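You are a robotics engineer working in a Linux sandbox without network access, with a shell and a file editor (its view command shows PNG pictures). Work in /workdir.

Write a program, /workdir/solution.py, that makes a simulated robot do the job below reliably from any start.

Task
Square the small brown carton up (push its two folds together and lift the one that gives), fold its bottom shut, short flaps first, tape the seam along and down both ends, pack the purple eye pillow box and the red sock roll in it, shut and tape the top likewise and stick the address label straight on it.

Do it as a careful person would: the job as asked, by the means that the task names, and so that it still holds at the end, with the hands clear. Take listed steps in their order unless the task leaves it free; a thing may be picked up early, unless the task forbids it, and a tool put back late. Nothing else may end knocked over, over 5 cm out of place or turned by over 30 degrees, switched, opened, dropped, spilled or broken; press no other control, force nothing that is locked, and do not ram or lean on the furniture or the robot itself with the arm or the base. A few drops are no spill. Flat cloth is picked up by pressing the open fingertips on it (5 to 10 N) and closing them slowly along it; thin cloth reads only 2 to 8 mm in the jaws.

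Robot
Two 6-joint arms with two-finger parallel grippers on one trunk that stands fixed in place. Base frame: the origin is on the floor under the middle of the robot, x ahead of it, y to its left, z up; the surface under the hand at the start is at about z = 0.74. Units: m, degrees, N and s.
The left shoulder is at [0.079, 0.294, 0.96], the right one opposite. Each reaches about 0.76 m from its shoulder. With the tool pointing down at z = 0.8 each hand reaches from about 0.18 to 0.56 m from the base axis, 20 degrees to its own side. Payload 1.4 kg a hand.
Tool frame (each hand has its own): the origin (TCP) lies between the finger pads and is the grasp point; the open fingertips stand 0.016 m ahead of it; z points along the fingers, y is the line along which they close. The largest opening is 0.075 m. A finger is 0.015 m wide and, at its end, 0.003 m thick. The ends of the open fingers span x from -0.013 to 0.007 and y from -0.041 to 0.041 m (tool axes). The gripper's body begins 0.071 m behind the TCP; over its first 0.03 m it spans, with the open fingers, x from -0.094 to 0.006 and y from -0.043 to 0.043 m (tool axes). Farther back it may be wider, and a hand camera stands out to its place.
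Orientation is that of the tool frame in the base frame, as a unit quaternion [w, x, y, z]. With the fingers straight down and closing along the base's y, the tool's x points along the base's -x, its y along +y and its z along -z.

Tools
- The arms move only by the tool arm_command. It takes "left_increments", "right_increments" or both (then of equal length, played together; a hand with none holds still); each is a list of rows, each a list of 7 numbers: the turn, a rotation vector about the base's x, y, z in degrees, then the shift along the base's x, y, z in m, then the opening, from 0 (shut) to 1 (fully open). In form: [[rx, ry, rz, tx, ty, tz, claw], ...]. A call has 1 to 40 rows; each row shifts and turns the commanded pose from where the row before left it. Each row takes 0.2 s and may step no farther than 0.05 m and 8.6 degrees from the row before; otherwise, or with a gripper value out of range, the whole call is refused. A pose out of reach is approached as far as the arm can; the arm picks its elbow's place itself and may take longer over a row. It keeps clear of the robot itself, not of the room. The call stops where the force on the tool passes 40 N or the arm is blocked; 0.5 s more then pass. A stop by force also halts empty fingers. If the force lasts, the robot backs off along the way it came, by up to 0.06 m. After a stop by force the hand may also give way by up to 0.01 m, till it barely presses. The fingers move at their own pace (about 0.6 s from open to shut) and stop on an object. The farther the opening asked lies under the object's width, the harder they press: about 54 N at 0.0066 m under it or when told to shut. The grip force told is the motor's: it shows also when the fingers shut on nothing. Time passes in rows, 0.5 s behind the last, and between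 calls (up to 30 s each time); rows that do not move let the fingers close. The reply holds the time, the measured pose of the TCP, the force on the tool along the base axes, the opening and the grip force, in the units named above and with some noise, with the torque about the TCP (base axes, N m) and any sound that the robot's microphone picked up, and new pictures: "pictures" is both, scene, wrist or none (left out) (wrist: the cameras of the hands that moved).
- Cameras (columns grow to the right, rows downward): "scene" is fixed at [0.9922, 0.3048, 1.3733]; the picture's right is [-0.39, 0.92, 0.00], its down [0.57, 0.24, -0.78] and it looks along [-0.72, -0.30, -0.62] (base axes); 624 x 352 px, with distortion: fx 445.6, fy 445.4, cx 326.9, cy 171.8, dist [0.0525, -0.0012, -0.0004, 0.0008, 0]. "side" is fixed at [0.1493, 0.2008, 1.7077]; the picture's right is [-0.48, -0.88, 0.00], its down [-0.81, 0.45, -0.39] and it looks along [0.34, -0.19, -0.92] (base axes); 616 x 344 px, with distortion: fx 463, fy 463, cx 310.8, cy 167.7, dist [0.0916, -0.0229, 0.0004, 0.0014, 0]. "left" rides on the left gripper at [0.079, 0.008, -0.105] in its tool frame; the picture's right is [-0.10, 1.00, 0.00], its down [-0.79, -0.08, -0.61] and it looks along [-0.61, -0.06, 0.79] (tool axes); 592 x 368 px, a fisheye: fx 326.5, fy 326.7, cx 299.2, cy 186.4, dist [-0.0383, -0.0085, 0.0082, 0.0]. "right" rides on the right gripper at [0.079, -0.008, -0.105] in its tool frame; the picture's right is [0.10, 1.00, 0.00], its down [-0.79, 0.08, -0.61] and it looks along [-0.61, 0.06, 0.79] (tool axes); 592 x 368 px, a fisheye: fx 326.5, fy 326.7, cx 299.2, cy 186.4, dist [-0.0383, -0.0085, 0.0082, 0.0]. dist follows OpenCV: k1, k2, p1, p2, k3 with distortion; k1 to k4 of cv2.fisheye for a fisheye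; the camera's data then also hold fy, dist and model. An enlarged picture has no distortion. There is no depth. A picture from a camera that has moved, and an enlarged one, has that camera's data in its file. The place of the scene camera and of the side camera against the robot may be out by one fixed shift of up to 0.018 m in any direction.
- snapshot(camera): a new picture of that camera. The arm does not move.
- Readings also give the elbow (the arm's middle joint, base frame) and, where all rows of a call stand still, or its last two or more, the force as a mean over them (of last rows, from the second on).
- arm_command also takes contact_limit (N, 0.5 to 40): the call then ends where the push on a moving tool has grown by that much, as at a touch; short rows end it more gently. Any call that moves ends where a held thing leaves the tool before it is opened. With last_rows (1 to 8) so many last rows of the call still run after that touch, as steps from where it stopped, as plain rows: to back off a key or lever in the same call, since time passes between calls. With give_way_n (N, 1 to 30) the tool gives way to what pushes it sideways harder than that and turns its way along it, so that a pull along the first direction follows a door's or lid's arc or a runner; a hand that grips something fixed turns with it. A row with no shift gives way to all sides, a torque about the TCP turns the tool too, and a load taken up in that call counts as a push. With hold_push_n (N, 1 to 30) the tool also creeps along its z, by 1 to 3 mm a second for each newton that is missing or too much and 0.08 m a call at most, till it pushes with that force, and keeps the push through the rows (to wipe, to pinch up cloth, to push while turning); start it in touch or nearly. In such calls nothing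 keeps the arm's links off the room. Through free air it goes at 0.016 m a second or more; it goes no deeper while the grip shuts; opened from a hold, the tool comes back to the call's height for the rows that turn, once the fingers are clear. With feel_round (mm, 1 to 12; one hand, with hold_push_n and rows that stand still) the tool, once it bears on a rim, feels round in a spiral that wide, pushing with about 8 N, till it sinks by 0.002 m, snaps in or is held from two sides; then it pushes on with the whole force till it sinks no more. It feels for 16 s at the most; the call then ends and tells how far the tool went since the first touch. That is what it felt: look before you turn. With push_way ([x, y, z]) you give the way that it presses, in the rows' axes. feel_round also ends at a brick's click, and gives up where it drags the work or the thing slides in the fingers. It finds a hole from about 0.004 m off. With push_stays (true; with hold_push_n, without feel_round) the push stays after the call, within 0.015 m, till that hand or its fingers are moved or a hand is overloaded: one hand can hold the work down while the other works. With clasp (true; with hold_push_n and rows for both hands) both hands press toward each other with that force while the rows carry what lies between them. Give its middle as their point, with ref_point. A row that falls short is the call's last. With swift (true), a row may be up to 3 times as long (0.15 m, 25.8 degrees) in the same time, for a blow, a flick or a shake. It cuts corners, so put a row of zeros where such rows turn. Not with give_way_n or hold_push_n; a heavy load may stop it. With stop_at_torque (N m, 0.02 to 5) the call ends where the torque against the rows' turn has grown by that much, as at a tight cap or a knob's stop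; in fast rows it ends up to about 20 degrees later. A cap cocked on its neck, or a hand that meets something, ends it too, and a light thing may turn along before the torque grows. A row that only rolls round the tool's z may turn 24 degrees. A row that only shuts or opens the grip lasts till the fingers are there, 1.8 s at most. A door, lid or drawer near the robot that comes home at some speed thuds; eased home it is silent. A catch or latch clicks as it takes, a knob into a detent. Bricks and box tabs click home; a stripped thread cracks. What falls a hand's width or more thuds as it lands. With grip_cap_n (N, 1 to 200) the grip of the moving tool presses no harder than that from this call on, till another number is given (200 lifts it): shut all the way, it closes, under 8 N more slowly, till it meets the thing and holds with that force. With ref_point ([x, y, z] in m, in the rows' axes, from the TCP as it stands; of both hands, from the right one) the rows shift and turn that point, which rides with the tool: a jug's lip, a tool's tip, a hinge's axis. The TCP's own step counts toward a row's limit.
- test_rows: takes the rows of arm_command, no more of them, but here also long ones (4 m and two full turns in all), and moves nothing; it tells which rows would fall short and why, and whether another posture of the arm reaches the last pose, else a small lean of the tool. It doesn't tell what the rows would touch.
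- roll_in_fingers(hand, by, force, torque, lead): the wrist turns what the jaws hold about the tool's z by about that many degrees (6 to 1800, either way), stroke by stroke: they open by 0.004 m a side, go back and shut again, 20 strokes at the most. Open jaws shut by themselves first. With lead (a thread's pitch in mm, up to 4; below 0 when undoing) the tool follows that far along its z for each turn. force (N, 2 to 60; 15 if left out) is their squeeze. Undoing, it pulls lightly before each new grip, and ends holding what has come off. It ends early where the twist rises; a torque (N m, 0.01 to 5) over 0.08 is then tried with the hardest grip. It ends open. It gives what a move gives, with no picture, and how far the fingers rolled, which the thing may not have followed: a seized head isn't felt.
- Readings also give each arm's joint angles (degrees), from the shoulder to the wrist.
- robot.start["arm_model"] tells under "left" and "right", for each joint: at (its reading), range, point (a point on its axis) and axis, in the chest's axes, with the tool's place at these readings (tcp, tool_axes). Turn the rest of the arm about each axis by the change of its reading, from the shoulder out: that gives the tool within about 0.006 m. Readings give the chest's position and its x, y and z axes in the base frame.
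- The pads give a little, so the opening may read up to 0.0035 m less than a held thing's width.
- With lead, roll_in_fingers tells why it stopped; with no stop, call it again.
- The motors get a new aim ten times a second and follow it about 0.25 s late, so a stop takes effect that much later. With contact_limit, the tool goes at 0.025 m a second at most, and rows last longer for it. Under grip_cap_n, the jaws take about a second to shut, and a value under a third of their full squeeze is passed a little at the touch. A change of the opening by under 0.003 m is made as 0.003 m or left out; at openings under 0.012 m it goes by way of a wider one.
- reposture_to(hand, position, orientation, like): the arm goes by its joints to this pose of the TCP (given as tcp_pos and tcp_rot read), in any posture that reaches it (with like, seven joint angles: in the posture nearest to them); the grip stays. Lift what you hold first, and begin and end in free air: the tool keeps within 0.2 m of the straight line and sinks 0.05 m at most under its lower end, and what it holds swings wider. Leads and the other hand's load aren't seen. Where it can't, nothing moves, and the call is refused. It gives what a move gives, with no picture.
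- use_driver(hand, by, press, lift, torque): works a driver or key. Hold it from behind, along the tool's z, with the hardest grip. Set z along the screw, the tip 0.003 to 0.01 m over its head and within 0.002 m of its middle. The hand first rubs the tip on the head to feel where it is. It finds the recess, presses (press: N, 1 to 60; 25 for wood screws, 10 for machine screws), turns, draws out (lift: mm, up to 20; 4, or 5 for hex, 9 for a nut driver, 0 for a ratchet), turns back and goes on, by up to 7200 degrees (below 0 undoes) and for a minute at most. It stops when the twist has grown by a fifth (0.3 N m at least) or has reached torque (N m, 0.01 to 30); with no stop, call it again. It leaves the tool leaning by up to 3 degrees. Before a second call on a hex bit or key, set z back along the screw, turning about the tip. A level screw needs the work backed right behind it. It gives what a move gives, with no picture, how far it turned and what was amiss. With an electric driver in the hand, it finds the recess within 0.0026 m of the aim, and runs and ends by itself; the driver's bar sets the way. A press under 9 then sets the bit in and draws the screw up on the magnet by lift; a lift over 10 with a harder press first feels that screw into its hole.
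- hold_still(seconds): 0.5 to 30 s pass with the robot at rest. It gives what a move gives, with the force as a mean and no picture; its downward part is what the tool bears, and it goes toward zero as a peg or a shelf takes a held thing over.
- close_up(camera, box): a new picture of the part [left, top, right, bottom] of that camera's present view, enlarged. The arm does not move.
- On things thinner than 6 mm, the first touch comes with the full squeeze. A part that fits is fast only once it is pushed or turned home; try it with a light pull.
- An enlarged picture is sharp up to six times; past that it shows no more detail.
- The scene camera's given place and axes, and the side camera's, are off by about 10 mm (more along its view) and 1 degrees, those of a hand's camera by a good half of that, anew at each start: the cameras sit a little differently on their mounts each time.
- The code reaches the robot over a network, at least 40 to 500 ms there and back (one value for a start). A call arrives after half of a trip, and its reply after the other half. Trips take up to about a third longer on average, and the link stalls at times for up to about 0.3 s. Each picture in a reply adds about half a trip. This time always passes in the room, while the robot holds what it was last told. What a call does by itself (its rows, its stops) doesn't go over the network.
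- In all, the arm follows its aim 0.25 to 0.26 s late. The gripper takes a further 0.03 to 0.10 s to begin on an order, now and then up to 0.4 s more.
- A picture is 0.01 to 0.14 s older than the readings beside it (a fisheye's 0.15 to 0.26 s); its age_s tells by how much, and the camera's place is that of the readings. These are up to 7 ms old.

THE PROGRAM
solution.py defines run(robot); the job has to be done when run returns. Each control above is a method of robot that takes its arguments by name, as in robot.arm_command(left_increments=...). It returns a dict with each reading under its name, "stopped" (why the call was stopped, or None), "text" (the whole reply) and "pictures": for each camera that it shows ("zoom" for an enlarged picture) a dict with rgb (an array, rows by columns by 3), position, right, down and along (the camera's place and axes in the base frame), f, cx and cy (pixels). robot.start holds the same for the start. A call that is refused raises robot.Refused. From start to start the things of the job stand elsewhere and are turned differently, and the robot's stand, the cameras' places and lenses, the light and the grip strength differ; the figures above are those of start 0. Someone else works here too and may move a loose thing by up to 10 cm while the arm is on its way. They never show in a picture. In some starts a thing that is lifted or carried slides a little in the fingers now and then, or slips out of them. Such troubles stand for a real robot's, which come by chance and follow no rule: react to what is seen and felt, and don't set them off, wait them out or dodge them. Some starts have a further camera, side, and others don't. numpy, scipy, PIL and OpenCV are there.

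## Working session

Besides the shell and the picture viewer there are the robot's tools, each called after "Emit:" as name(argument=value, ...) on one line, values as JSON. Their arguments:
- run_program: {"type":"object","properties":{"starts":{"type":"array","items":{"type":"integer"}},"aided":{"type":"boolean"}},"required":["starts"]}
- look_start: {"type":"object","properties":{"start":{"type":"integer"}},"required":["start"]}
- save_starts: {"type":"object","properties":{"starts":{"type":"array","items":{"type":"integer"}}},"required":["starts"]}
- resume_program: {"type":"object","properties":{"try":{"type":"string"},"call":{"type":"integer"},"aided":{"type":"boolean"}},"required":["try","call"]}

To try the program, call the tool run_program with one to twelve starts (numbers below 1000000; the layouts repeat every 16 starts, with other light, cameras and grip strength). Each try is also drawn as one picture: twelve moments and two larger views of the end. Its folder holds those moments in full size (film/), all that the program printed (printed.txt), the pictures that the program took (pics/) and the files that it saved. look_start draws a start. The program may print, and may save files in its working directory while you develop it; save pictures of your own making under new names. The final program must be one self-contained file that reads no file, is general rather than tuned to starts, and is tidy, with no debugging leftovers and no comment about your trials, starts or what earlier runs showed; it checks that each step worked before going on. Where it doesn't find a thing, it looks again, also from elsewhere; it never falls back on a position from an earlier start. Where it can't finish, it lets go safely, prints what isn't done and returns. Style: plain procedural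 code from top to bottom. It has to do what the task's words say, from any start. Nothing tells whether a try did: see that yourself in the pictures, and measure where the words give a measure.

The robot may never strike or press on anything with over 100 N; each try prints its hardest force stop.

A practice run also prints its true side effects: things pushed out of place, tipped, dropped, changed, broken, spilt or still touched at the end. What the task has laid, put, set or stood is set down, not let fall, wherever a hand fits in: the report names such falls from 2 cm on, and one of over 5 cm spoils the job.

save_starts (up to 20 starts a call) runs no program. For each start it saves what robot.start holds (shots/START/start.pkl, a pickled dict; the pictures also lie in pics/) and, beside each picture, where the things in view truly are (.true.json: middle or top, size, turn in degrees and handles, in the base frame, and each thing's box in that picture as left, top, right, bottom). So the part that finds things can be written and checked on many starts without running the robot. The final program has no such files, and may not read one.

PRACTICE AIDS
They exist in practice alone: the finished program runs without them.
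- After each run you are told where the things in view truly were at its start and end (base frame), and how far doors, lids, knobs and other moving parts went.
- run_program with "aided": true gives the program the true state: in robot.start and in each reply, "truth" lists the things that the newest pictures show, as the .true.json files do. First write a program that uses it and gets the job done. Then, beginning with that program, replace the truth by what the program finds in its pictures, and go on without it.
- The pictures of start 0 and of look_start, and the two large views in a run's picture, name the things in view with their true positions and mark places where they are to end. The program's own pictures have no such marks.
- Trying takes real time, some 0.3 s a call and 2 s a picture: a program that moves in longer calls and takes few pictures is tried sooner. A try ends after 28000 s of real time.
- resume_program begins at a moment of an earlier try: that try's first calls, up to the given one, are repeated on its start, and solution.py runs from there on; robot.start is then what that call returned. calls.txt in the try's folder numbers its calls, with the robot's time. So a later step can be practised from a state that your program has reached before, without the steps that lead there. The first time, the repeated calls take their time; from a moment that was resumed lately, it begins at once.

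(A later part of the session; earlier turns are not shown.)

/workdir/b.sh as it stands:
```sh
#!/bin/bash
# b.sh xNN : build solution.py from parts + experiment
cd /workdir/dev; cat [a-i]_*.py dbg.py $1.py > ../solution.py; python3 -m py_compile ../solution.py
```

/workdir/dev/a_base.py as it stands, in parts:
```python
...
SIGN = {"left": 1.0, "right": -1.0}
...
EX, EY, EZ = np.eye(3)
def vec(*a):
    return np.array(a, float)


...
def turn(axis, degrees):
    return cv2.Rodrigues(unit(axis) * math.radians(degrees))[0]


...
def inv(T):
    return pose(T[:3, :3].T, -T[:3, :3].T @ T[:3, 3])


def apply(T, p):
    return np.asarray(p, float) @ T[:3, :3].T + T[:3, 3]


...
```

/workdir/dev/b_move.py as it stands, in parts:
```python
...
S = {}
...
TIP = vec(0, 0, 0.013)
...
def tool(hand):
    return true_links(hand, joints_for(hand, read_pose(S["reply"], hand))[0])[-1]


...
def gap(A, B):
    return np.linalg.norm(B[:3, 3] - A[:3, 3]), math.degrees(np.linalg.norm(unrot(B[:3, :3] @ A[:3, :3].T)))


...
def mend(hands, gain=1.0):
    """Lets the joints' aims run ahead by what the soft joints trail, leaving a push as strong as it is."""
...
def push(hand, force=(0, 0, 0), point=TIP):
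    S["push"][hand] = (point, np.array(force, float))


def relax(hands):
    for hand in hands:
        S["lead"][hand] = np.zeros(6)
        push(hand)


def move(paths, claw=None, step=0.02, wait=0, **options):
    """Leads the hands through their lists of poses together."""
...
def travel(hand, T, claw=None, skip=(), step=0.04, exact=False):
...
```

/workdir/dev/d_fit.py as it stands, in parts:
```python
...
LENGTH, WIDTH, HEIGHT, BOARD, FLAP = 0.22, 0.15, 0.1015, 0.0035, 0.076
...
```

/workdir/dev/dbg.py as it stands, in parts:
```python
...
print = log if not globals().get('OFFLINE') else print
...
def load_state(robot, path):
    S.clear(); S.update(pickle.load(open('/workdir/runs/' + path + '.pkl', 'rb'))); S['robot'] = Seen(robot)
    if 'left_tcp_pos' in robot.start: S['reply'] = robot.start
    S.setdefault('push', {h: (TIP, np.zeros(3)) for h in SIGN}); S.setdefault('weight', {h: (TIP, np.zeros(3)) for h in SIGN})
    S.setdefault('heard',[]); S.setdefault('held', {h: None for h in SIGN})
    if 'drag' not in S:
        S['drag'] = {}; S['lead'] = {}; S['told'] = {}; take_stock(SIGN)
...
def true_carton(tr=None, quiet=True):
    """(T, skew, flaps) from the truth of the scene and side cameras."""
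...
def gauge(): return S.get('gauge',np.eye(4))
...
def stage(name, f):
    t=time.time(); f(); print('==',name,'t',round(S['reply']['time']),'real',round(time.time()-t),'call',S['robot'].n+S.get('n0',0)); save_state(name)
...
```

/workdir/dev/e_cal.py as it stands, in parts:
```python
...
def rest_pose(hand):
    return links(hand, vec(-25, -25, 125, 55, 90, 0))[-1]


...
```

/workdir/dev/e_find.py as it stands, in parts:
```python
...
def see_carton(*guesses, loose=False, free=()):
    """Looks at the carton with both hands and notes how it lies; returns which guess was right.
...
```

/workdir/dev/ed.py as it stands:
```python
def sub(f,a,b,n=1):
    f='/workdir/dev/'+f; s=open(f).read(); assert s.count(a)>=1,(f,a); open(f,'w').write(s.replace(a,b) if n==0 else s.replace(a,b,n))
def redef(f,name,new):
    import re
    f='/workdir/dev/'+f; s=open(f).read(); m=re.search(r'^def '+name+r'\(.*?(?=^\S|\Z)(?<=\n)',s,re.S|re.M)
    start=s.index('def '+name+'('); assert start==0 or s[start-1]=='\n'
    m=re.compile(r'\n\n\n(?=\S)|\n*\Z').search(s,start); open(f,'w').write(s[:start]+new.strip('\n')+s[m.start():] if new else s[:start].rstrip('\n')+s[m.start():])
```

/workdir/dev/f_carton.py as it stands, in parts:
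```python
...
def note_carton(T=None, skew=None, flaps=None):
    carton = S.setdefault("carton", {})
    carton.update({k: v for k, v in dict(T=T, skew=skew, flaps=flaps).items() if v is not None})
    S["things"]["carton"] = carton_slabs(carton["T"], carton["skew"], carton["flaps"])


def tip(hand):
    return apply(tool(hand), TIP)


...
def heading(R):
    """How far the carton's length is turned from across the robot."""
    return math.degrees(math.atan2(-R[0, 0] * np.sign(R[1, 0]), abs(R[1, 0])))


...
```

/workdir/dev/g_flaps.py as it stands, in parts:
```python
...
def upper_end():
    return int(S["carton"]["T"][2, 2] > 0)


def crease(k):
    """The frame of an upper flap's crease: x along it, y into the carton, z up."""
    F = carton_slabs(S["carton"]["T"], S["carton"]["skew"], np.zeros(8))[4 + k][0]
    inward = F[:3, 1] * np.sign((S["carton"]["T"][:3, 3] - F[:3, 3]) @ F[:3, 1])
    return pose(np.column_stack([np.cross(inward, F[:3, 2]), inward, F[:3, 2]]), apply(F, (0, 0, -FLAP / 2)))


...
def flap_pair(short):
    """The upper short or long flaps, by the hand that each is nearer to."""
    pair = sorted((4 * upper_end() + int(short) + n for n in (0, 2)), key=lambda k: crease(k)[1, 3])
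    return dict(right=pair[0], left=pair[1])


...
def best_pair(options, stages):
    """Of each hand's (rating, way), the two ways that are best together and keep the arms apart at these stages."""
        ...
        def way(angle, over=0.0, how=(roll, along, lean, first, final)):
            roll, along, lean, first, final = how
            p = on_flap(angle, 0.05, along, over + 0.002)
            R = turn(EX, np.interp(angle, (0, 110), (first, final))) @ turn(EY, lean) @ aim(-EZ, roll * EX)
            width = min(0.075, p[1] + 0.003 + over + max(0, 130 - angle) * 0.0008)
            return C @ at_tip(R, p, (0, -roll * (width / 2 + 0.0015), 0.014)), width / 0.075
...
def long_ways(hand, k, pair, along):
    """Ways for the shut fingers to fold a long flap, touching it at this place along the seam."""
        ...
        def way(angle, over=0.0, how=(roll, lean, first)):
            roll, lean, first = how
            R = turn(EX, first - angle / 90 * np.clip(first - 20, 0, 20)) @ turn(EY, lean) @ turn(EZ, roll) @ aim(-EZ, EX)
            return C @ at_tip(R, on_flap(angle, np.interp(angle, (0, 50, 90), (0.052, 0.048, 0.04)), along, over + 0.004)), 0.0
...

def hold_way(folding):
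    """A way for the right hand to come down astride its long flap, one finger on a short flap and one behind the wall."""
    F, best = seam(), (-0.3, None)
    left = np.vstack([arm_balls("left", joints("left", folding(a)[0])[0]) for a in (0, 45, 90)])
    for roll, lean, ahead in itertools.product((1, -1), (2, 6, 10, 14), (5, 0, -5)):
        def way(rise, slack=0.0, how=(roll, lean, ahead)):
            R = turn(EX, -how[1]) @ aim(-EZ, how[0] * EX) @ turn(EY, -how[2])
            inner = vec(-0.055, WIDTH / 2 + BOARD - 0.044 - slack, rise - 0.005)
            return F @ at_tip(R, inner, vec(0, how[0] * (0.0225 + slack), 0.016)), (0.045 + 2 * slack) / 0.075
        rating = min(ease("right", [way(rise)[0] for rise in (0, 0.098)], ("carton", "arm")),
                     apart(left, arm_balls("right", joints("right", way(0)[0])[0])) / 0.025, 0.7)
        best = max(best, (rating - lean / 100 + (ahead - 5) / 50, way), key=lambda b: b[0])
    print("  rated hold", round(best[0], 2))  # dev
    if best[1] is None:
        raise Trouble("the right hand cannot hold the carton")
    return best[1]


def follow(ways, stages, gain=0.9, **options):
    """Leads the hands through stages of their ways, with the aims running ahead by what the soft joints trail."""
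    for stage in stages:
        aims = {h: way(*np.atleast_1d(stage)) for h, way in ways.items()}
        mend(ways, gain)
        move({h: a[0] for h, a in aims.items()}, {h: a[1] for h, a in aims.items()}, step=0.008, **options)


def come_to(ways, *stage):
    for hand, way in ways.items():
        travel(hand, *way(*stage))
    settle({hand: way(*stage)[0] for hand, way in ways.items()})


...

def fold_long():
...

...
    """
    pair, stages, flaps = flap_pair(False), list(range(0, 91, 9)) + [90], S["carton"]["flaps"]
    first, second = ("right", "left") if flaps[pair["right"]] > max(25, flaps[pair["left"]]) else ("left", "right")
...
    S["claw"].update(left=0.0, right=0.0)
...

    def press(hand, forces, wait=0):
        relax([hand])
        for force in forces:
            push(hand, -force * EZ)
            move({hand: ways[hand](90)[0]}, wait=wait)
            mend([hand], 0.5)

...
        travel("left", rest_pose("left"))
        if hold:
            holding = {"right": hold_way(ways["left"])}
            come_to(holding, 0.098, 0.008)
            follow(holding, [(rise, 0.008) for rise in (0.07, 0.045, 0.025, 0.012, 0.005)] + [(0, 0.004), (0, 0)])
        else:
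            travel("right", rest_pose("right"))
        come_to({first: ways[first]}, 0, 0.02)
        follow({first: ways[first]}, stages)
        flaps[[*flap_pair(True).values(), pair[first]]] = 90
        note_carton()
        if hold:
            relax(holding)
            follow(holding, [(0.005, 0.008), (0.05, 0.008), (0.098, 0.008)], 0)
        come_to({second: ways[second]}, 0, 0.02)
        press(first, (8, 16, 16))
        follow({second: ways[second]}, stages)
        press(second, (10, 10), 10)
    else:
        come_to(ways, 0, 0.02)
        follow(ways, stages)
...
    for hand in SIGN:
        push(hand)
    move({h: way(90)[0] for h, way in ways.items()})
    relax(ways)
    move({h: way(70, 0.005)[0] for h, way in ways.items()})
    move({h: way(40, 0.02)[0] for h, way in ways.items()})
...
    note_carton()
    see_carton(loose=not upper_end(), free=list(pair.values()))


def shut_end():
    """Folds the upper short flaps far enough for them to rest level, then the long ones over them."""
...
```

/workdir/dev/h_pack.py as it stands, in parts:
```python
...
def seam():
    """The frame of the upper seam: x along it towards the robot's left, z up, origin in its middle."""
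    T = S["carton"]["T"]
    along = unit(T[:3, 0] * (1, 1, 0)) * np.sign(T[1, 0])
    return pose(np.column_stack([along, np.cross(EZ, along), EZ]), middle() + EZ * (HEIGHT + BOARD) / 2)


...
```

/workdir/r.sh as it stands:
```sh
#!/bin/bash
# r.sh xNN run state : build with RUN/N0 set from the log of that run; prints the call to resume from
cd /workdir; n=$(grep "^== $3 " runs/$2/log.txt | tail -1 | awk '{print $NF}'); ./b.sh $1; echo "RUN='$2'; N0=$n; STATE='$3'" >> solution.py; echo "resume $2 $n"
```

```bash
cd /workdir/dev && cat ed.py && python3 - <<'E'
from ed import *
redef('g_flaps.py','fold_long','''def fold_long():
    """Folds the long flaps together, so that their forces cancel, or in turn where one of them is ahead already.

    On top, where the contents keep a short flap from resting level, the right hand holds that down for the first one.
    """
    pair, stages, flaps = flap_pair(False), list(range(0, 91, 9)) + [90], S["carton"]["flaps"]
    first, second = ("right", "left") if flaps[pair["right"]] > max(25, flaps[pair["left"]]) else ("left", "right")
    hold = upper_end() and first == "left"
    S["claw"].update(left=0.0, right=0.0)
    ways = best_pair({h: long_ways(h, k, pair, -0.045 * upper_end()) for h, k in pair.items()}, (45, 90))

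    def press(hand, forces, wait=0):
        relax([hand])
        for force in forces:
            push(hand, -force * EZ)
            move({hand: ways[hand](90)[0]}, wait=wait)
            mend([hand], 0.5)

    if upper_end() or np.ptp(flaps[list(pair.values())]) > 20:
        travel("left", rest_pose("left"))
        if hold:
            holding = {"right": hold_way(ways["left"])}
            come_to(holding, 0.098, 0.008)
            follow(holding, [(rise, 0.008) for rise in (0.07, 0.045, 0.025, 0.012, 0.005)] + [(0, 0.004), (0, 0)])
        else:
            travel("right", rest_pose("right"))
        come_to({first: ways[first]}, 0, 0.02)
        follow({first: ways[first]}, stages)
        flaps[[*flap_pair(True).values(), pair[first]]] = 90
        note_carton()
        if hold:
            relax(holding)
            follow(holding, [(0.005, 0.008), (0.05, 0.008), (0.098, 0.008)], 0)
        come_to({second: ways[second]}, 0, 0.02)
        press(first, (8, 16, 16))
        follow({second: ways[second]}, stages)
        press(second, (10, 10), 10)
    else:
        come_to(ways, 0, 0.02)
        follow(ways, stages)
        follow(ways, [90], wait=10)
    for hand in SIGN:
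        push(hand)
    move({h: way(90)[0] for h, way in ways.items()})
    relax(ways)
    move({h: way(70, 0.005)[0] for h, way in ways.items()})
    move({h: way(40, 0.02)[0] for h, way in ways.items()})
    flaps[[*flap_pair(True).values(), *pair.values()]] = 90, 90, 90 - S["spring"], 90 - S["spring"]
    note_carton()
    see_carton(loose=not upper_end(), free=list(pair.values()))
''')
sub('g_flaps.py','def hold_way(along, folding):','def hold_way(folding):')
sub('g_flaps.py','vec(1.22 * along, WIDTH','vec(-0.055, WIDTH')
E
cat > x53.py <<'E'
RUN=None
@guarded
def run(robot):
    global follow, fold_long
    load_state(robot,RUN+'/'+STATE); S['n0']=N0
    plain=follow; long=fold_long
    def traced(ways,stages,*a,**k):
        F=seam(); A=F[:3,:3]; T0=S['carton']['T']
        for st in stages:
            plain(ways,[st],*a,**k)
            c=true_carton(); E=gauge()@c['T']; Fn=E@inv(T0)@F
            print(st,'C',((Fn-F)[:3,3]@A*1000).round().astype(int),round(heading(E),1),round(gap(E,T0)[1]),'sk',round(c['skew']),c['flaps'][4*upper_end():][:4].round().astype(int),*[f"{h[0]} {(apply(inv(Fn),tip(h))*1000).round().astype(int)} e{((tip(h)-apply(S['goal'][h],TIP))@A*1000).round().astype(int)} F{(np.array(S['reply'][h+'_wrist_force'])@A).round().astype(int)}" for h in ways], *([(tool(h)[:3,2]@A).round(1) for h in ways] if st in (0,90) else []))
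    def long2():
        global follow
        stage('short',lambda:0); follow=traced; long()
    fold_long=long2
    if STATE=='short': long2()
    else: shut_end()
    stage('shut1',lambda:0)
E
cd .. && ./r.sh x53 094_start49 stood; grep -n "see t\|==" runs/093_start55/log.txt | head -30
```

```text
def sub(f,a,b,n=1):
    f='/workdir/dev/'+f; s=open(f).read(); assert s.count(a)>=1,(f,a); open(f,'w').write(s.replace(a,b) if n==0 else s.replace(a,b,n))
def redef(f,name,new):
    import re
    f='/workdir/dev/'+f; s=open(f).read(); m=re.search(r'^def '+name+r'\(.*?(?=^\S|\Z)(?<=\n)',s,re.S|re.M)
    start=s.index('def '+name+'('); assert start==0 or s[start-1]=='\n'
    m=re.compile(r'\n\n\n(?=\S)|\n*\Z').search(s,start); open(f,'w').write(s[:start]+new.strip('\n')+s[m.start():] if new else s[:start].rstrip('\n')+s[m.start():])
resume 094_start49 186
3:== ready t 94 real 111 call 42
15:== clear t 144 real 64 call 80
16:1 see t 151 mid [0.517 0.101 0.746] hd -18.9 sk 2.0 sh 0.74 [0 0 0 0] | off [-6  2  0] 1.0 sk 2 [0 0 0 0]
19:2 see t 178 mid [ 0.473 -0.028  0.746] hd 14.2 sk 2.0 sh 0.72 [0 0 0 0] | off [-3  1  0] 1.0 sk 2 [0 0 0 0]
22:3 see t 199 mid [ 0.477 -0.048  0.746] hd 23.0 sk 2.0 sh 0.86 [0 0 0 0] | off [-3  1  0] 0.1 sk 2 [0 0 0 0]
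24:4 see t 250 mid [ 0.461 -0.005  0.805] hd 22.7 sk 54.7 sh 0.82 [0 0 0 0] | off [-2 -1  0] 0.2 sk 54 [0 0 0 0]
27:5 see t 296 mid [0.44  0.051 0.818] hd 22.8 sk 91.1 sh 0.89 [0 0 0 0] | off [-3 -5  0] 0.6 sk 92 [0 0 0 0]
29:6 see t 327 mid [ 0.456 -0.126  0.867] hd 42.5 sk 86.6 sh 0.63 [0 0 0 0] | off [-4 -1  0] 0.2 sk 88 [0 0 0 0]
30:== stood t 327 real 236 call 189
31:7 see t 330 mid [ 0.458 -0.129  0.867] hd 42.8 sk 87.9 sh 0.69 [0 0 0 6] | off [-2 -4  0] 0.2 sk 88 [0 0 0 0]
33:8 see t 371 mid [ 0.456 -0.128  0.867] hd 44.2 sk 86.3 sh 0.61 [ 0  3  0 99] | off [-4 -2  0] 0.4 sk 87 [-2 97 -2 98]
35:== trouble1 223
36:9 see t 383 mid [ 0.455 -0.128  0.867] hd 44.3 sk 86.7 sh 0.60 [ 3 93 -6 96] | off [-6 -2  0] 0.5 sk 87 [-2 97 -2 98]
38:10 see t 424 mid [ 0.45  -0.126  0.867] hd 41.1 sk 89.8 sh 0.56 [ 3 90 -6 93] | off [-4  0  0] 0.6 sk 88 [-1 91 -1 92]
40:11 see t 450 mid [ 0.506 -0.07   0.867] hd 44.7 sk 86.8 sh 0.62 [15 90 39 90] | off [-3 -1  0] 0.5 sk 87 [14 91 40 91]
41:12 see t 454 mid [ 0.509 -0.068  0.867] hd 46.1 sk 86.8 sh 0.80 [18 90 39 90] | off [-1  1  0] 1.8 sk 87 [14 91 40 91]
43:== trouble2 286
44:13 see t 468 mid [ 0.505 -0.074  0.867] hd 44.9 sk 85.9 sh 0.53 [18  9 39 90] | off [-5 -5  0] 0.7 sk 87 [14 91 40 91]
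46:14 see t 512 mid [ 0.472 -0.131  0.867] hd 43.8 sk 103.6 sh 0.50 [81 90 39 90] | off [ 5 11  0] 4.0 sk 88 [48 91 33 91]
47:15 see t 516 mid [ 0.463 -0.144  0.867] hd 47.3 sk 86.6 sh 0.76 [51 90 33 90] | off [-4 -2  0] 0.6 sk 88 [48 91 33 91]
48:== shut1 t 516 real 75 call 336
49:16 see t 519 mid [ 0.468 -0.145  0.867] hd 48.7 sk 87.1 sh 0.73 [51 90 39 90] | off [ 2 -3  0] 0.9 sk 88 [48 91 33 91]
56:== trouble3 362
57:17 see t 586 mid [ 0.468 -0.145  0.867] hd 48.7 sk 87.1 sh 0.19 [90 90 90 90] | off [ 27 -58   0] 24.4 sk 87 [53 91 53 91]
59:18 see t 591 mid [ 0.442 -0.087  0.867] hd 25.1 sk 88.8 sh 0.78 [54 90 69 90] | off [ 1 -1  0] 0.8 sk 87 [53 91 53 91]
60:19 see t 600 mid [ 0.441 -0.089  0.867] hd 24.6 sk 89.9 sh 0.85 [54 90 54 90] | off [ 0 -2  0] 0.3 sk 87 [53 91 53 91]
63:20 see t 639 mid [ 0.44  -0.098  0.867] hd 32.4 sk 89.1 sh 0.63 [54 90 54 90] | off [-2  3  0] 0.0 sk 88 [53 91 53 91]
66:21 see t 672 mid [ 0.433 -0.107  0.867] hd 36.6 sk 80.7 sh 0.61 [54 90 54 90] | off [-1 -6  0] 1.2 sk 88 [53 91 53 91]
69:22 see t 703 mid [ 0.426 -0.117  0.867] hd 44.3 sk 87.0 sh 0.71 [54 90 54 90] | off [-2  1  0] 0.3 sk 88 [48 91 53 91]
76:== trouble4 495
```

Emit:
resume_program(try="094_start49", call=186, aided=true)

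```text
start 49: the program ran to its end; ended at 405 s after 83 calls; force stops 0; side effects: none; picture: runs/095_start49/film.png
truly, at the start (base frame, m): purple eye pillow box middle [0.428, 0.217, 0.758], turned 174.0 degrees; small brown carton inside top [0.434, 0.002, 0.818], turned -100.0 degrees; red sock roll middle [0.425, -0.303, 0.76], turned -84.0 degrees; address label middle [0.576, 0.331, 0.815], turned -94.0 degrees; small brown carton left bottom flap middle [0.401, 0.043, 0.748], turned to 0.0 degrees (shut 90.0, open 0.0); small brown carton back bottom flap middle [0.364, -0.138, 0.751], turned to 0.0 degrees (shut 90.0, open 0.0); small brown carton front bottom flap middle [0.391, 0.01, 0.742], turned to 0.0 degrees (shut 90.0, open 0.0); small brown carton right bottom flap middle [0.362, -0.173, 0.744], turned to -0.0 degrees (shut 90.0, open 0.0); small brown carton left wall middle [0.484, 0.028, 0.748], turned to 2.0 degrees (shut 90.0, open 0.0); small brown carton back wall middle [0.452, -0.154, 0.751], turned to 178.0 degrees (shut 90.0, open 0.0); small brown carton left top flap middle [0.568, 0.013, 0.748], turned to 0.0 degrees (shut 90.0, open 0.0); label feeder middle [0.602, 0.329, 0.777], turned -94.0 degrees; small brown carton back top flap middle [0.539, -0.169, 0.751], turned to 0.0 degrees (shut 90.0, open 0.0); small brown carton right top flap middle [0.529, -0.203, 0.744], turned to -0.0 degrees (shut 90.0, open 0.0); small brown carton front top flap middle [0.566, -0.022, 0.742], turned to 0.0 degrees (shut 90.0, open 0.0)
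truly, at the end (base frame, m): small brown carton middle [0.348, -0.127, 0.866], turned -47.0 degrees; purple eye pillow box middle [0.375, 0.318, 0.758], turned 174.0 degrees; small brown carton inside top [0.405, -0.075, 0.911], turned -47.0 degrees; red sock roll middle [0.422, -0.318, 0.76], turned -83.0 degrees; address label middle [0.576, 0.331, 0.815], turned -94.0 degrees; small brown carton left bottom flap middle [0.356, -0.024, 0.914], turned to 88.4 degrees (shut 90.0, open 0.0); small brown carton front bottom flap middle [0.367, -0.11, 0.946], turned to 41.7 degrees (shut 90.0, open 0.0); small brown carton left wall middle [0.331, 0.005, 0.866], turned to 87.7 degrees (shut 90.0, open 0.0); small brown carton back bottom flap middle [0.444, -0.047, 0.942], turned to 48.6 degrees (shut 90.0, open 0.0); small brown carton right bottom flap middle [0.458, -0.13, 0.914], turned to 88.6 degrees (shut 90.0, open 0.0); small brown carton right wall middle [0.483, -0.159, 0.866], turned to 87.7 degrees (shut 90.0, open 0.0); small brown carton back wall middle [0.465, -0.027, 0.866], turned to 92.3 degrees (shut 90.0, open 0.0); small brown carton left top flap middle [0.331, 0.004, 0.782], turned to 1.3 degrees (shut 90.0, open 0.0); small brown carton front top flap middle [0.349, -0.127, 0.778], turned to 0.3 degrees (shut 90.0, open 0.0); small brown carton right top flap middle [0.483, -0.16, 0.782], turned to -0.0 degrees (shut 90.0, open 0.0); red tape gun middle [0.472, -0.495, 0.769], turned 47.0 degrees
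truly, parts that move: small brown carton left bottom flap turns from 90 (shut) to 0 (open) degrees: 0 at the start, 0 to 150.8 on the way, 88.4 at the end; small brown carton back bottom flap turns from 90 (shut) to 0 (open) degrees: 0 at the start, -2.4 to 86.1 on the way, 48.6 at the end; small brown carton front bottom flap turns from 90 (shut) to 0 (open) degrees: 0 at the start, -1.9 to 75.6 on the way, 41.7 at the end; small brown carton right bottom flap turns from 90 (shut) to 0 (open) degrees: -0 at the start, -0 to 148.3 on the way, 88.6 at the end; small brown carton left wall turns from 90 (shut) to 0 (open) degrees: 2 at the start, 2 to 135 on the way, 87.7 at the end; small brown carton back wall turns from 90 (shut) to 0 (open) degrees: 178 at the start, 45 to 178 on the way, 92.3 at the end; small brown carton left top flap turns from 90 (shut) to 0 (open) degrees: 0 at the start, 0 to 4.9 on the way, 1.3 at the end; small brown carton back top flap turns from 90 (shut) to 0 (open) degrees: 0 at the start, 0 to 8.5 on the way, 2.1 at the end
```

```bash
cd /workdir && cat runs/095_start49/log.txt | cut -c1-220
```

```text
6 see t 315 mid [ 0.414 -0.084  0.867] hd 44.3 sk 81.0 sh 0.74 [ 0 -3  0  0] | off [ 2 -3  0] 1.2 sk 83 [0 0 0 0]
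  rated 0.86
7 see t 361 mid [ 0.41  -0.083  0.867] hd 42.9 sk 88.8 sh 0.78 [ 0 90  0 90] | off [-4  0  0] 0.4 sk 87 [-1 92 -1 93]
== short t 361 real 0 call 218
  rated 1.07
0 C [-1 -2  0] 43.3 1 sk 87 [-1 92  0 93] l [ -3 -85  50] e[-1 -4  0] F[-7 -6  1] r [ 2 84 48] e[-1  0 -3] F[ 1  4 -2] [-0.5  0.6 -0.7] [ 0.  -0.8 -0.6]
9 C [-1 -2  0] 42.8 0 sk 87 [ 3 92  4 93] l [  0 -81  50] e[ 0 -8  0] F[-5 -6  1] r [ 4 81 46] e[ 1  5 -4] F[ 2  5 -3]
18 C [-1 -2  0] 42.7 0 sk 87 [ 9 92  8 92] l [ -2 -77  46] e[ -2 -13  -2] F[ 3 -5 -1] r [ 3 76 42] e[ 0  7 -6] F[ 2  8 -3]
27 C [-1 -4  0] 42.7 0 sk 87 [14 92 14 88] l [ -4 -70  49] e[ -4 -14   3] F[ -5 -10   2] r [ 5 72 39] e[ 2  9 -7] F[ 2 12 -2]
36 C [-2 -5  0] 42.5 0 sk 88 [27 88 32 88] l [ -3 -53  45] e[-4 -6  3] F[ -7 -12   3] r [ 5 60 40] e[ 2  2 -1] F[ 2 12 -1]
45 C [-1 -5  0] 42.5 0 sk 88 [35 88 43 88] l [ -3 -44  38] e[-3 -2  1] F[ -6 -11   3] r [ 5 53 37] e[2 2 0] F[ 1 11  0]
54 C [-2 -6  0] 42.5 0 sk 88 [44 88 56 89] l [  1 -26  37] e[ 0 10  6] F[-7 -8  2] r [ 5 47 32] e[1 0 1] F[ 0 10 -1]
63 C [ -2 -10   0] 42.6 0 sk 88 [47 88 62 89] l [  1 -21  30] e[1 8 6] F[-4 -6  4] r [ 4 45 30] e[ 1 -4  6] F[1 9 2]
72 C [ -3 -14  -1] 42.6 0 sk 88 [50 88 69 89] l [  2 -17  24] e[1 5 6] F[-7 -8  5] r [ 4 44 28] e[ 0 -8 10] F[ 0 10  4]
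81 C [ -3 -15  -1] 42.6 0 sk 88 [60 89 77 89] l [  2 -15  16] e[0 6 5] F[-2 -3  6] r [ 4 40 22] e[ -1 -11  11] F[2 9 4]
90 C [ -3 -14  -1] 42.6 0 sk 88 [69 89 85 90] l [  2 -14   8] e[0 9 3] F[-4 -4  5] r [ 4 37 16] e[ -1 -14  12] F[1 7 7] [-0.5  0.3 -0.8] [-0.  -0.6 -0.8]
90 C [ -3 -14  -1] 42.7 0 sk 88 [75 89 85 90] l [  1 -15   7] e[0 8 2] F[-2 -2  6] r [ 2 37 12] e[ -2 -14   8] F[2 5 7] [-0.5  0.3 -0.8] [-0.  -0.6 -0.8]
90 C [ -3 -13  -1] 42.6 0 sk 88 [76 89 86 90] l [  1 -18   6] e[0 6 1] F[-1  1  5] r [ 2 37 12] e[ -2 -13   7] F[0 0 6] [-0.5  0.3 -0.8] [-0.  -0.6 -0.8]
8 see t 404 mid [ 0.421 -0.079  0.867] hd 42.4 sk 87.4 sh 0.83 [42 90 48 90] | off [-1 -1  0] 0.2 sk 88 [42 88 49 89]
== shut1 t 404 real 0 call 269
```

```bash
cd /workdir/dev && python3 - <<'E'
from ed import *
redef('g_flaps.py','fold_long','''def fold_long():
    """Folds the long flaps together, so that their forces cancel, or in turn where one of them is ahead already.

    On top, where the contents keep a short flap from resting level, the right hand holds that down for the first one.
    """
    pair, flaps = flap_pair(False), S["carton"]["flaps"]
    first, second = ("right", "left") if flaps[pair["right"]] > max(25, flaps[pair["left"]]) else ("left", "right")
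    hold = upper_end() and first == "left"
    S["claw"].update(left=0.0, right=0.0)
    ways = best_pair({h: long_ways(h, k, pair, -0.045 * upper_end()) for h, k in pair.items()}, (45, 90))

    def press(hands, angle, force, wait=0):
        for h in hands:
            push(h, force * crease(pair[h])[:3, :3] @ turn(EX, -angle) @ EY)
        move({h: ways[h](angle)[0] for h in hands}, step=0.008, wait=wait)
        mend(hands, 0.5)
        trace_fold(angle, hands)  # dev

    def fold(hands):
        follow({h: ways[h] for h in hands}, (0, 9, 18, 27, 36, 36))
        relax(hands)
        for angle in range(45, 91, 9):
            press(hands, angle, 7)
        press(hands, 90, 9, 8)

    if upper_end() or np.ptp(flaps[list(pair.values())]) > 20:
        travel("left", rest_pose("left"))
        if hold:
            holding = {"right": hold_way(ways["left"])}
            come_to(holding, 0.098, 0.008)
            follow(holding, [(rise, 0.008) for rise in (0.07, 0.045, 0.025, 0.012, 0.005)] + [(0, 0.004), (0, 0)])
        else:
            travel("right", rest_pose("right"))
        come_to({first: ways[first]}, 0, 0.02)
        fold([first])
        flaps[[*flap_pair(True).values(), pair[first]]] = 90
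        note_carton()
        if hold:
            relax(holding)
            follow(holding, [(0.005, 0.008), (0.05, 0.008), (0.098, 0.008)], 0)
        come_to({second: ways[second]}, 0, 0.02)
        press([first], 90, 16)
        press([first], 90, 16)
        fold([second])
    else:
        come_to(ways, 0, 0.02)
        fold(SIGN)
    press(SIGN, 90, 0)
    relax(ways)
    move({h: way(70, 0.005)[0] for h, way in ways.items()})
    move({h: way(40, 0.02)[0] for h, way in ways.items()})
    flaps[[*flap_pair(True).values(), *pair.values()]] = 90, 90, 90 - S["spring"], 90 - S["spring"]
    note_carton()
    see_carton(loose=not upper_end(), free=list(pair.values()))
''')
E
cat >> dbg.py <<'E'
def trace_fold(st,hands):
    if not globals().get('TRACE'): return
    F=seam(); A=F[:3,:3]; T0=S['carton']['T']; c=true_carton(); E=gauge()@c['T']; Fn=E@inv(T0)@F
    print(st,'C',((Fn-F)[:3,3]@A*1000).round().astype(int),round(heading(E),1),c['flaps'][4*upper_end():][:4].round().astype(int),*[f"{h[0]} {(apply(inv(Fn),tip(h))*1000).round().astype(int)} e{((tip(h)-apply(S['goal'][h],TIP))@A*1000).round().astype(int)}" for h in hands])
E
cat > x53.py <<'E'
RUN=None; TRACE=1
@guarded
def run(robot):
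    global follow, fold_long
    load_state(robot,RUN+'/'+STATE); S['n0']=N0
    plain=follow; long=fold_long
    def traced(ways,stages,*a,**k):
        for st in stages:
            plain(ways,[st],*a,**k)
            if np.ndim(st)==0 and st>10: trace_fold(st,ways)
    def long2():
        global follow
        stage('short',lambda:0); follow=traced; long()
    fold_long=long2
    if STATE=='short': long2()
    else: shut_end()
    stage('shut1',lambda:0)
E
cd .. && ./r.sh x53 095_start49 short
```

```text
resume 095_start49 218
```

Emit:
resume_program(try="095_start49", call=218, aided=true)

```text
start 49: the program ran to its end; ended at 403 s after 49 calls; force stops 0; side effects: none; picture: runs/096_start49/film.png
truly, at the start (base frame, m): purple eye pillow box middle [0.428, 0.217, 0.758], turned 174.0 degrees; small brown carton inside top [0.434, 0.002, 0.818], turned -100.0 degrees; red sock roll middle [0.425, -0.303, 0.76], turned -84.0 degrees; address label middle [0.576, 0.331, 0.815], turned -94.0 degrees; small brown carton left bottom flap middle [0.401, 0.043, 0.748], turned to 0.0 degrees (shut 90.0, open 0.0); small brown carton back bottom flap middle [0.364, -0.138, 0.751], turned to 0.0 degrees (shut 90.0, open 0.0); small brown carton front bottom flap middle [0.391, 0.01, 0.742], turned to 0.0 degrees (shut 90.0, open 0.0); small brown carton right bottom flap middle [0.362, -0.173, 0.744], turned to -0.0 degrees (shut 90.0, open 0.0); small brown carton left wall middle [0.484, 0.028, 0.748], turned to 2.0 degrees (shut 90.0, open 0.0); small brown carton back wall middle [0.452, -0.154, 0.751], turned to 178.0 degrees (shut 90.0, open 0.0); small brown carton left top flap middle [0.568, 0.013, 0.748], turned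 to 0.0 degrees (shut 90.0, open 0.0); label feeder middle [0.602, 0.329, 0.777], turned -94.0 degrees; small brown carton back top flap middle [0.539, -0.169, 0.751], turned to 0.0 degrees (shut 90.0, open 0.0); small brown carton right top flap middle [0.529, -0.203, 0.744], turned to -0.0 degrees (shut 90.0, open 0.0); small brown carton front top flap middle [0.566, -0.022, 0.742], turned to 0.0 degrees (shut 90.0, open 0.0)
truly, at the end (base frame, m): small brown carton middle [0.341, -0.131, 0.866], turned -47.0 degrees; purple eye pillow box middle [0.375, 0.318, 0.758], turned 174.0 degrees; small brown carton inside top [0.398, -0.079, 0.911], turned -47.0 degrees; red sock roll middle [0.422, -0.318, 0.76], turned -83.0 degrees; address label middle [0.576, 0.331, 0.815], turned -94.0 degrees; small brown carton left bottom flap middle [0.349, -0.026, 0.915], turned to 87.5 degrees (shut 90.0, open 0.0); small brown carton front bottom flap middle [0.36, -0.114, 0.945], turned to 42.9 degrees (shut 90.0, open 0.0); small brown carton left wall middle [0.323, 0.002, 0.866], turned to 88.9 degrees (shut 90.0, open 0.0); small brown carton back bottom flap middle [0.437, -0.047, 0.945], turned to 44.2 degrees (shut 90.0, open 0.0); small brown carton right bottom flap middle [0.449, -0.134, 0.915], turned to 87.5 degrees (shut 90.0, open 0.0); small brown carton right wall middle [0.474, -0.163, 0.866], turned to 88.9 degrees (shut 90.0, open 0.0); small brown carton back wall middle [0.456, -0.029, 0.866], turned to 91.1 degrees (shut 90.0, open 0.0); small brown carton left top flap middle [0.324, 0.002, 0.782], turned to 1.3 degrees (shut 90.0, open 0.0); small brown carton front top flap middle [0.342, -0.131, 0.778], turned to 1.5 degrees (shut 90.0, open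 0.0); small brown carton right top flap middle [0.474, -0.163, 0.782], turned to -0.0 degrees (shut 90.0, open 0.0); small brown carton back top flap middle [0.456, -0.03, 0.778], turned to 1.0 degrees (shut 90.0, open 0.0)
truly, parts that move: small brown carton left bottom flap turns from 90 (shut) to 0 (open) degrees: 0 at the start, 0 to 150.8 on the way, 87.5 at the end; small brown carton back bottom flap turns from 90 (shut) to 0 (open) degrees: 0 at the start, -2.4 to 83.1 on the way, 44.2 at the end; small brown carton front bottom flap turns from 90 (shut) to 0 (open) degrees: 0 at the start, -1.9 to 81 on the way, 42.9 at the end; small brown carton right bottom flap turns from 90 (shut) to 0 (open) degrees: -0 at the start, -0 to 148.3 on the way, 87.5 at the end; small brown carton left wall turns from 90 (shut) to 0 (open) degrees: 2 at the start, 2 to 88.9 on the way, 88.9 at the end; small brown carton back wall turns from 90 (shut) to 0 (open) degrees: 178 at the start, 91.1 to 178 on the way, 91.1 at the end; small brown carton left top flap turns from 90 (shut) to 0 (open) degrees: 0 at the start, 0 to 1.3 on the way, 1.3 at the end; small brown carton back top flap turns from 90 (shut) to 0 (open) degrees: 0 at the start, 0 to 2.9 on the way, 1 at the end
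```

```bash
cd /workdir && cat runs/096_start49/log.txt | cut -c1-220
```

```text
== short t 362 real 0 call 218
  rated 1.07
18 C [-1 -2  0] 43.0 [ 8 92  8 90] l [ -2 -77  47] e[ -1 -12  -1] r [ 5 76 41] e[ 2  8 -7]
27 C [-1 -6  0] 42.3 [16 88 14 88] l [ -4 -68  51] e[ -4 -14   5] r [ 2 69 43] e[ 0  4 -2]
36 C [-1 -6  0] 42.3 [25 88 32 88] l [ -4 -52  44] e[-4 -5  3] r [ 4 61 41] e[ 3  3 -1]
36 C [-1 -5  0] 42.2 [27 88 38 88] l [ -2 -47  42] e[-2  0  0] r [ 4 59 40] e[ 2  2 -2]
45 C [-1 -7  0] 42.4 [34 88 56 89] l [ -3 -37  28] e[-3  3 -9] r [ 5 55 36] e[2 2 0]
54 C [-1 -7  0] 42.2 [43 88 59 89] l [ -2 -35  25] e[-2  0 -6] r [ 4 49 31] e[2 0 0]
63 C [-1 -7  0] 42.2 [49 88 63 89] l [ -2 -34  22] e[-2 -2 -2] r [ 4 45 28] e[1 0 3]
72 C [-1 -7  0] 42.2 [59 89 67 89] l [ -2 -33  19] e[-2 -2  1] r [ 4 42 23] e[ 2 -2  5]
81 C [-1 -6  0] 42.3 [64 89 70 89] l [ -3 -32  16] e[-2 -2  5] r [ 3 40 18] e[ 1 -2  8]
90 C [-1 -5  0] 42.2 [73 89 75 89] l [ -2 -31  12] e[-2  0  7] r [ 4 38 13] e[ 1 -4  9]
90 C [-1 -3  0] 42.2 [81 89 83 89] l [  0 -31   6] e[1 2 2] r [ 3 37  7] e[ 0 -2  3]
90 C [-1 -4  0] 42.3 [72 89 69 89] l [ -2 -32  19] e[-1  1 15] r [ 2 37 15] e[ 0 -3 10]
8 see t 403 mid [ 0.413 -0.082  0.867] hd 42.2 sk 89.3 sh 0.71 [45 90 42 90] | off [ 0 -2  0] 0.1 sk 89 [43 88 44 88]
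== shut1 t 403 real 0 call 267
```

```bash
cd /workdir && ./r.sh x53 093_start54 sock
```

```text
resume 093_start54 497
```

Emit:
resume_program(try="093_start54", call=497, aided=true)

```text
start 54: the program ran to its end; ended at 955 s after 141 calls; force stops 0; side effects: none; picture: runs/097_start54/film.png
truly, at the start (base frame, m): small brown carton middle [0.44, 0.065, 0.742], turned -90.0 degrees; purple eye pillow box middle [0.333, 0.355, 0.758], turned 143.0 degrees; small brown carton inside top [0.395, 0.065, 0.818], turned -90.0 degrees; red sock roll middle [0.353, -0.266, 0.76], turned -105.0 degrees; address label middle [0.52, 0.355, 0.815], turned -90.0 degrees; small brown carton back bottom flap middle [0.351, -0.085, 0.751], turned to 0.0 degrees (shut 90.0, open 0.0); small brown carton front bottom flap middle [0.351, 0.065, 0.742], turned to 0.0 degrees (shut 90.0, open 0.0); small brown carton right bottom flap middle [0.355, -0.12, 0.744], turned to -0.0 degrees (shut 90.0, open 0.0); small brown carton left bottom flap middle [0.355, 0.1, 0.748], turned to 0.0 degrees (shut 90.0, open 0.0); small brown carton back wall middle [0.44, -0.085, 0.751], turned to 178.0 degrees (shut 90.0, open 0.0); small brown carton right wall middle [0.44, -0.12, 0.744], turned to 2.0 degrees (shut 90.0, open 0.0); small brown carton left wall middle [0.44, 0.1, 0.748], turned to 2.0 degrees (shut 90.0, open 0.0); label feeder middle [0.546, 0.355, 0.777], turned -90.0 degrees; small brown carton back top flap middle [0.529, -0.085, 0.751], turned to 0.0 degrees (shut 90.0, open 0.0); small brown carton right top flap middle [0.525, -0.12, 0.744], turned to -0.0 degrees (shut 90.0, open 0.0); small brown carton front top flap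 middle [0.529, 0.065, 0.742], turned to 0.0 degrees (shut 90.0, open 0.0)
truly, at the end (base frame, m): small brown carton middle [0.49, 0.075, 0.792], turned -47.0 degrees; red sock roll middle [0.483, 0.018, 0.767], turned -132.0 degrees; address label middle [0.52, 0.355, 0.815], turned -90.0 degrees; small brown carton left top flap middle [0.387, 0.076, 0.84], turned to 88.8 degrees (shut 90.0, open 0.0); small brown carton back top flap middle [0.402, -0.014, 0.868], turned to 48.8 degrees (shut 90.0, open 0.0); small brown carton front top flap middle [0.467, 0.055, 0.866], turned to 53.2 degrees (shut 90.0, open 0.0); small brown carton left wall middle [0.36, 0.103, 0.792], turned to 87.4 degrees (shut 90.0, open 0.0); small brown carton back wall middle [0.381, -0.033, 0.792], turned to 92.6 degrees (shut 90.0, open 0.0); small brown carton right top flap middle [0.484, -0.034, 0.84], turned to 88.7 degrees (shut 90.0, open 0.0); small brown carton right wall middle [0.511, -0.061, 0.792], turned to 87.4 degrees (shut 90.0, open 0.0); small brown carton right bottom flap middle [0.484, -0.034, 0.745], turned to 89.7 degrees (shut 90.0, open 0.0); label feeder middle [0.546, 0.355, 0.777], turned -90.0 degrees; carton leaflet middle [0.724, 0.07, 0.873], turned -90.0 degrees
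truly, parts that move: small brown carton back bottom flap turns from 90 (shut) to 0 (open) degrees: 0 at the start, -2.7 to 90.3 on the way, 90 at the end; small brown carton front bottom flap turns from 90 (shut) to 0 (open) degrees: 0 at the start, 0 to 90.3 on the way, 90 at the end; small brown carton right bottom flap turns from 90 (shut) to 0 (open) degrees: -0 at the start, -0 to 152 on the way, 89.7 at the end; small brown carton left bottom flap turns from 90 (shut) to 0 (open) degrees: 0 at the start, 0 to 152.2 on the way, 89.8 at the end; small brown carton back wall turns from 90 (shut) to 0 (open) degrees: 178 at the start, 45 to 178 on the way, 92.6 at the end; small brown carton right wall turns from 90 (shut) to 0 (open) degrees: 2 at the start, 2 to 135 on the way, 87.4 at the end; small brown carton left wall turns from 90 (shut) to 0 (open) degrees: 2 at the start, 2 to 135 on the way, 87.4 at the end; small brown carton back top flap turns from 90 (shut) to 0 (open) degrees: 0 at the start, -1.3 to 90.3 on the way, 48.8 at the end
```

```bash
cd /workdir && cat runs/097_start54/log.txt | cut -c1-220
```

```text
18 see t 826 mid [0.424 0.023 0.792] hd 41.6 sk 90.0 sh 0.65 [ 0 -6  0  3] | off [ 0 -2  0] 1.2 sk 87 [ 1 -2  1  0]
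  rated 1.16
  ! 26 856.2 stopped in row 1 (left hand): the held thing left the tool; the commanded pose is now the measured one
19 see t 873 mid [0.425 0.021 0.792] hd 42.5 sk 90.0 sh 0.66 [ 0 87  0 87] | off [ 1 -3  0] 0.2 sk 87 [ 0 87  0 83]
== short t 873 real 0 call 534
  rated 1.08
  rated hold 0.6
18 C [ 6 -2  0] 42.8 [ 8 87  1 86] l [-53 -75  49] e[ -1 -11   2]
27 C [ 6 -1  1] 42.8 [12 88  2 86] l [-54 -71  45] e[ -3 -13   1]
36 C [6 0 1] 42.8 [20 88  2 86] l [-54 -63  43] e[ -3 -10   5]
36 C [6 0 2] 42.8 [31 88  3 86] l [-53 -53  39] e[-2  0  1]
45 C [7 1 0] 43.1 [39 88  1 86] l [-53 -50  34] e[-1 -3 -3]
54 C [6 1 0] 43.1 [48 89  1 86] l [-53 -43  29] e[-1 -1 -2]
63 C [6 1 0] 43.1 [58 89  1 86] l [-52 -39  21] e[ 0  0 -3]
72 C [7 1 0] 43.1 [65 89  1 87] l [-52 -37  16] e[ 0  0 -2]
81 C [7 1 0] 43.1 [69 89  1 87] l [-52 -36  13] e[0 1 2]
90 C [7 1 0] 43.1 [73 89  1 88] l [-52 -35  10] e[0 2 5]
90 C [7 1 0] 43.1 [76 89  1 88] l [-50 -35   6] e[2 2 2]
90 C [8 1 0] 43.2 [90 90 -1 90] l [-48 -34  -5] e[  5   2 -10]
90 C [8 1 0] 43.2 [90 90 -1 90] l [-49 -35  -5] e[ 4  2 -9]
18 C [8 1 0] 43.1 [90 90  8 90] r [-50  77  38] e[  2  11 -10]
27 C [8 0 0] 43.1 [90 90 12 90] r [-49  74  33] e[  3  14 -12]
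36 C [  8 -10   7] 43.3 [90 90 22 90] r [-52  68  30] e[0 1 2]
36 C [  8 -11   7] 43.3 [90 90 23 90] r [-52  67  31] e[ 0 -2  4]
45 C [ 8 -9  0] 44.2 [90 90 26 90] r [-52  67  29] e[-1 10 -8]
54 C [ 8 -9  0] 44.3 [90 90 37 90] r [-52  61  25] e[-1  8 -6]
63 C [ 8 -9  0] 44.3 [90 90 48 90] r [-52  56  20] e[-1  6 -4]
72 C [ 8 -9  0] 44.3 [90 90 54 90] r [-52  53  18] e[-1  6  0]
81 C [ 8 -9  0] 44.2 [90 90 66 90] r [-52  50  12] e[-1  3  2]
90 C [ 8 -9  0] 44.2 [90 90 77 90] r [-52  49   8] e[-1  1  3]
90 C [ 8 -9  0] 44.3 [90 90 90 90] r [-52  48   2] e[-1  1 -3]
90 C [ 8 -9  0] 43.9 [77 89 80 90] l [-56 -32  12] e[-2 -6  8] r [-51  39  10] e[ 1 -8  5]
20 see t 955 mid [0.431 0.026 0.792] hd 43.9 sk 90.0 sh 0.66 [51 90 48 90] | off [ 1 -4  0] 0.2 sk 87 [53 89 49 89]
== shut1 t 955 real 0 call 638
```

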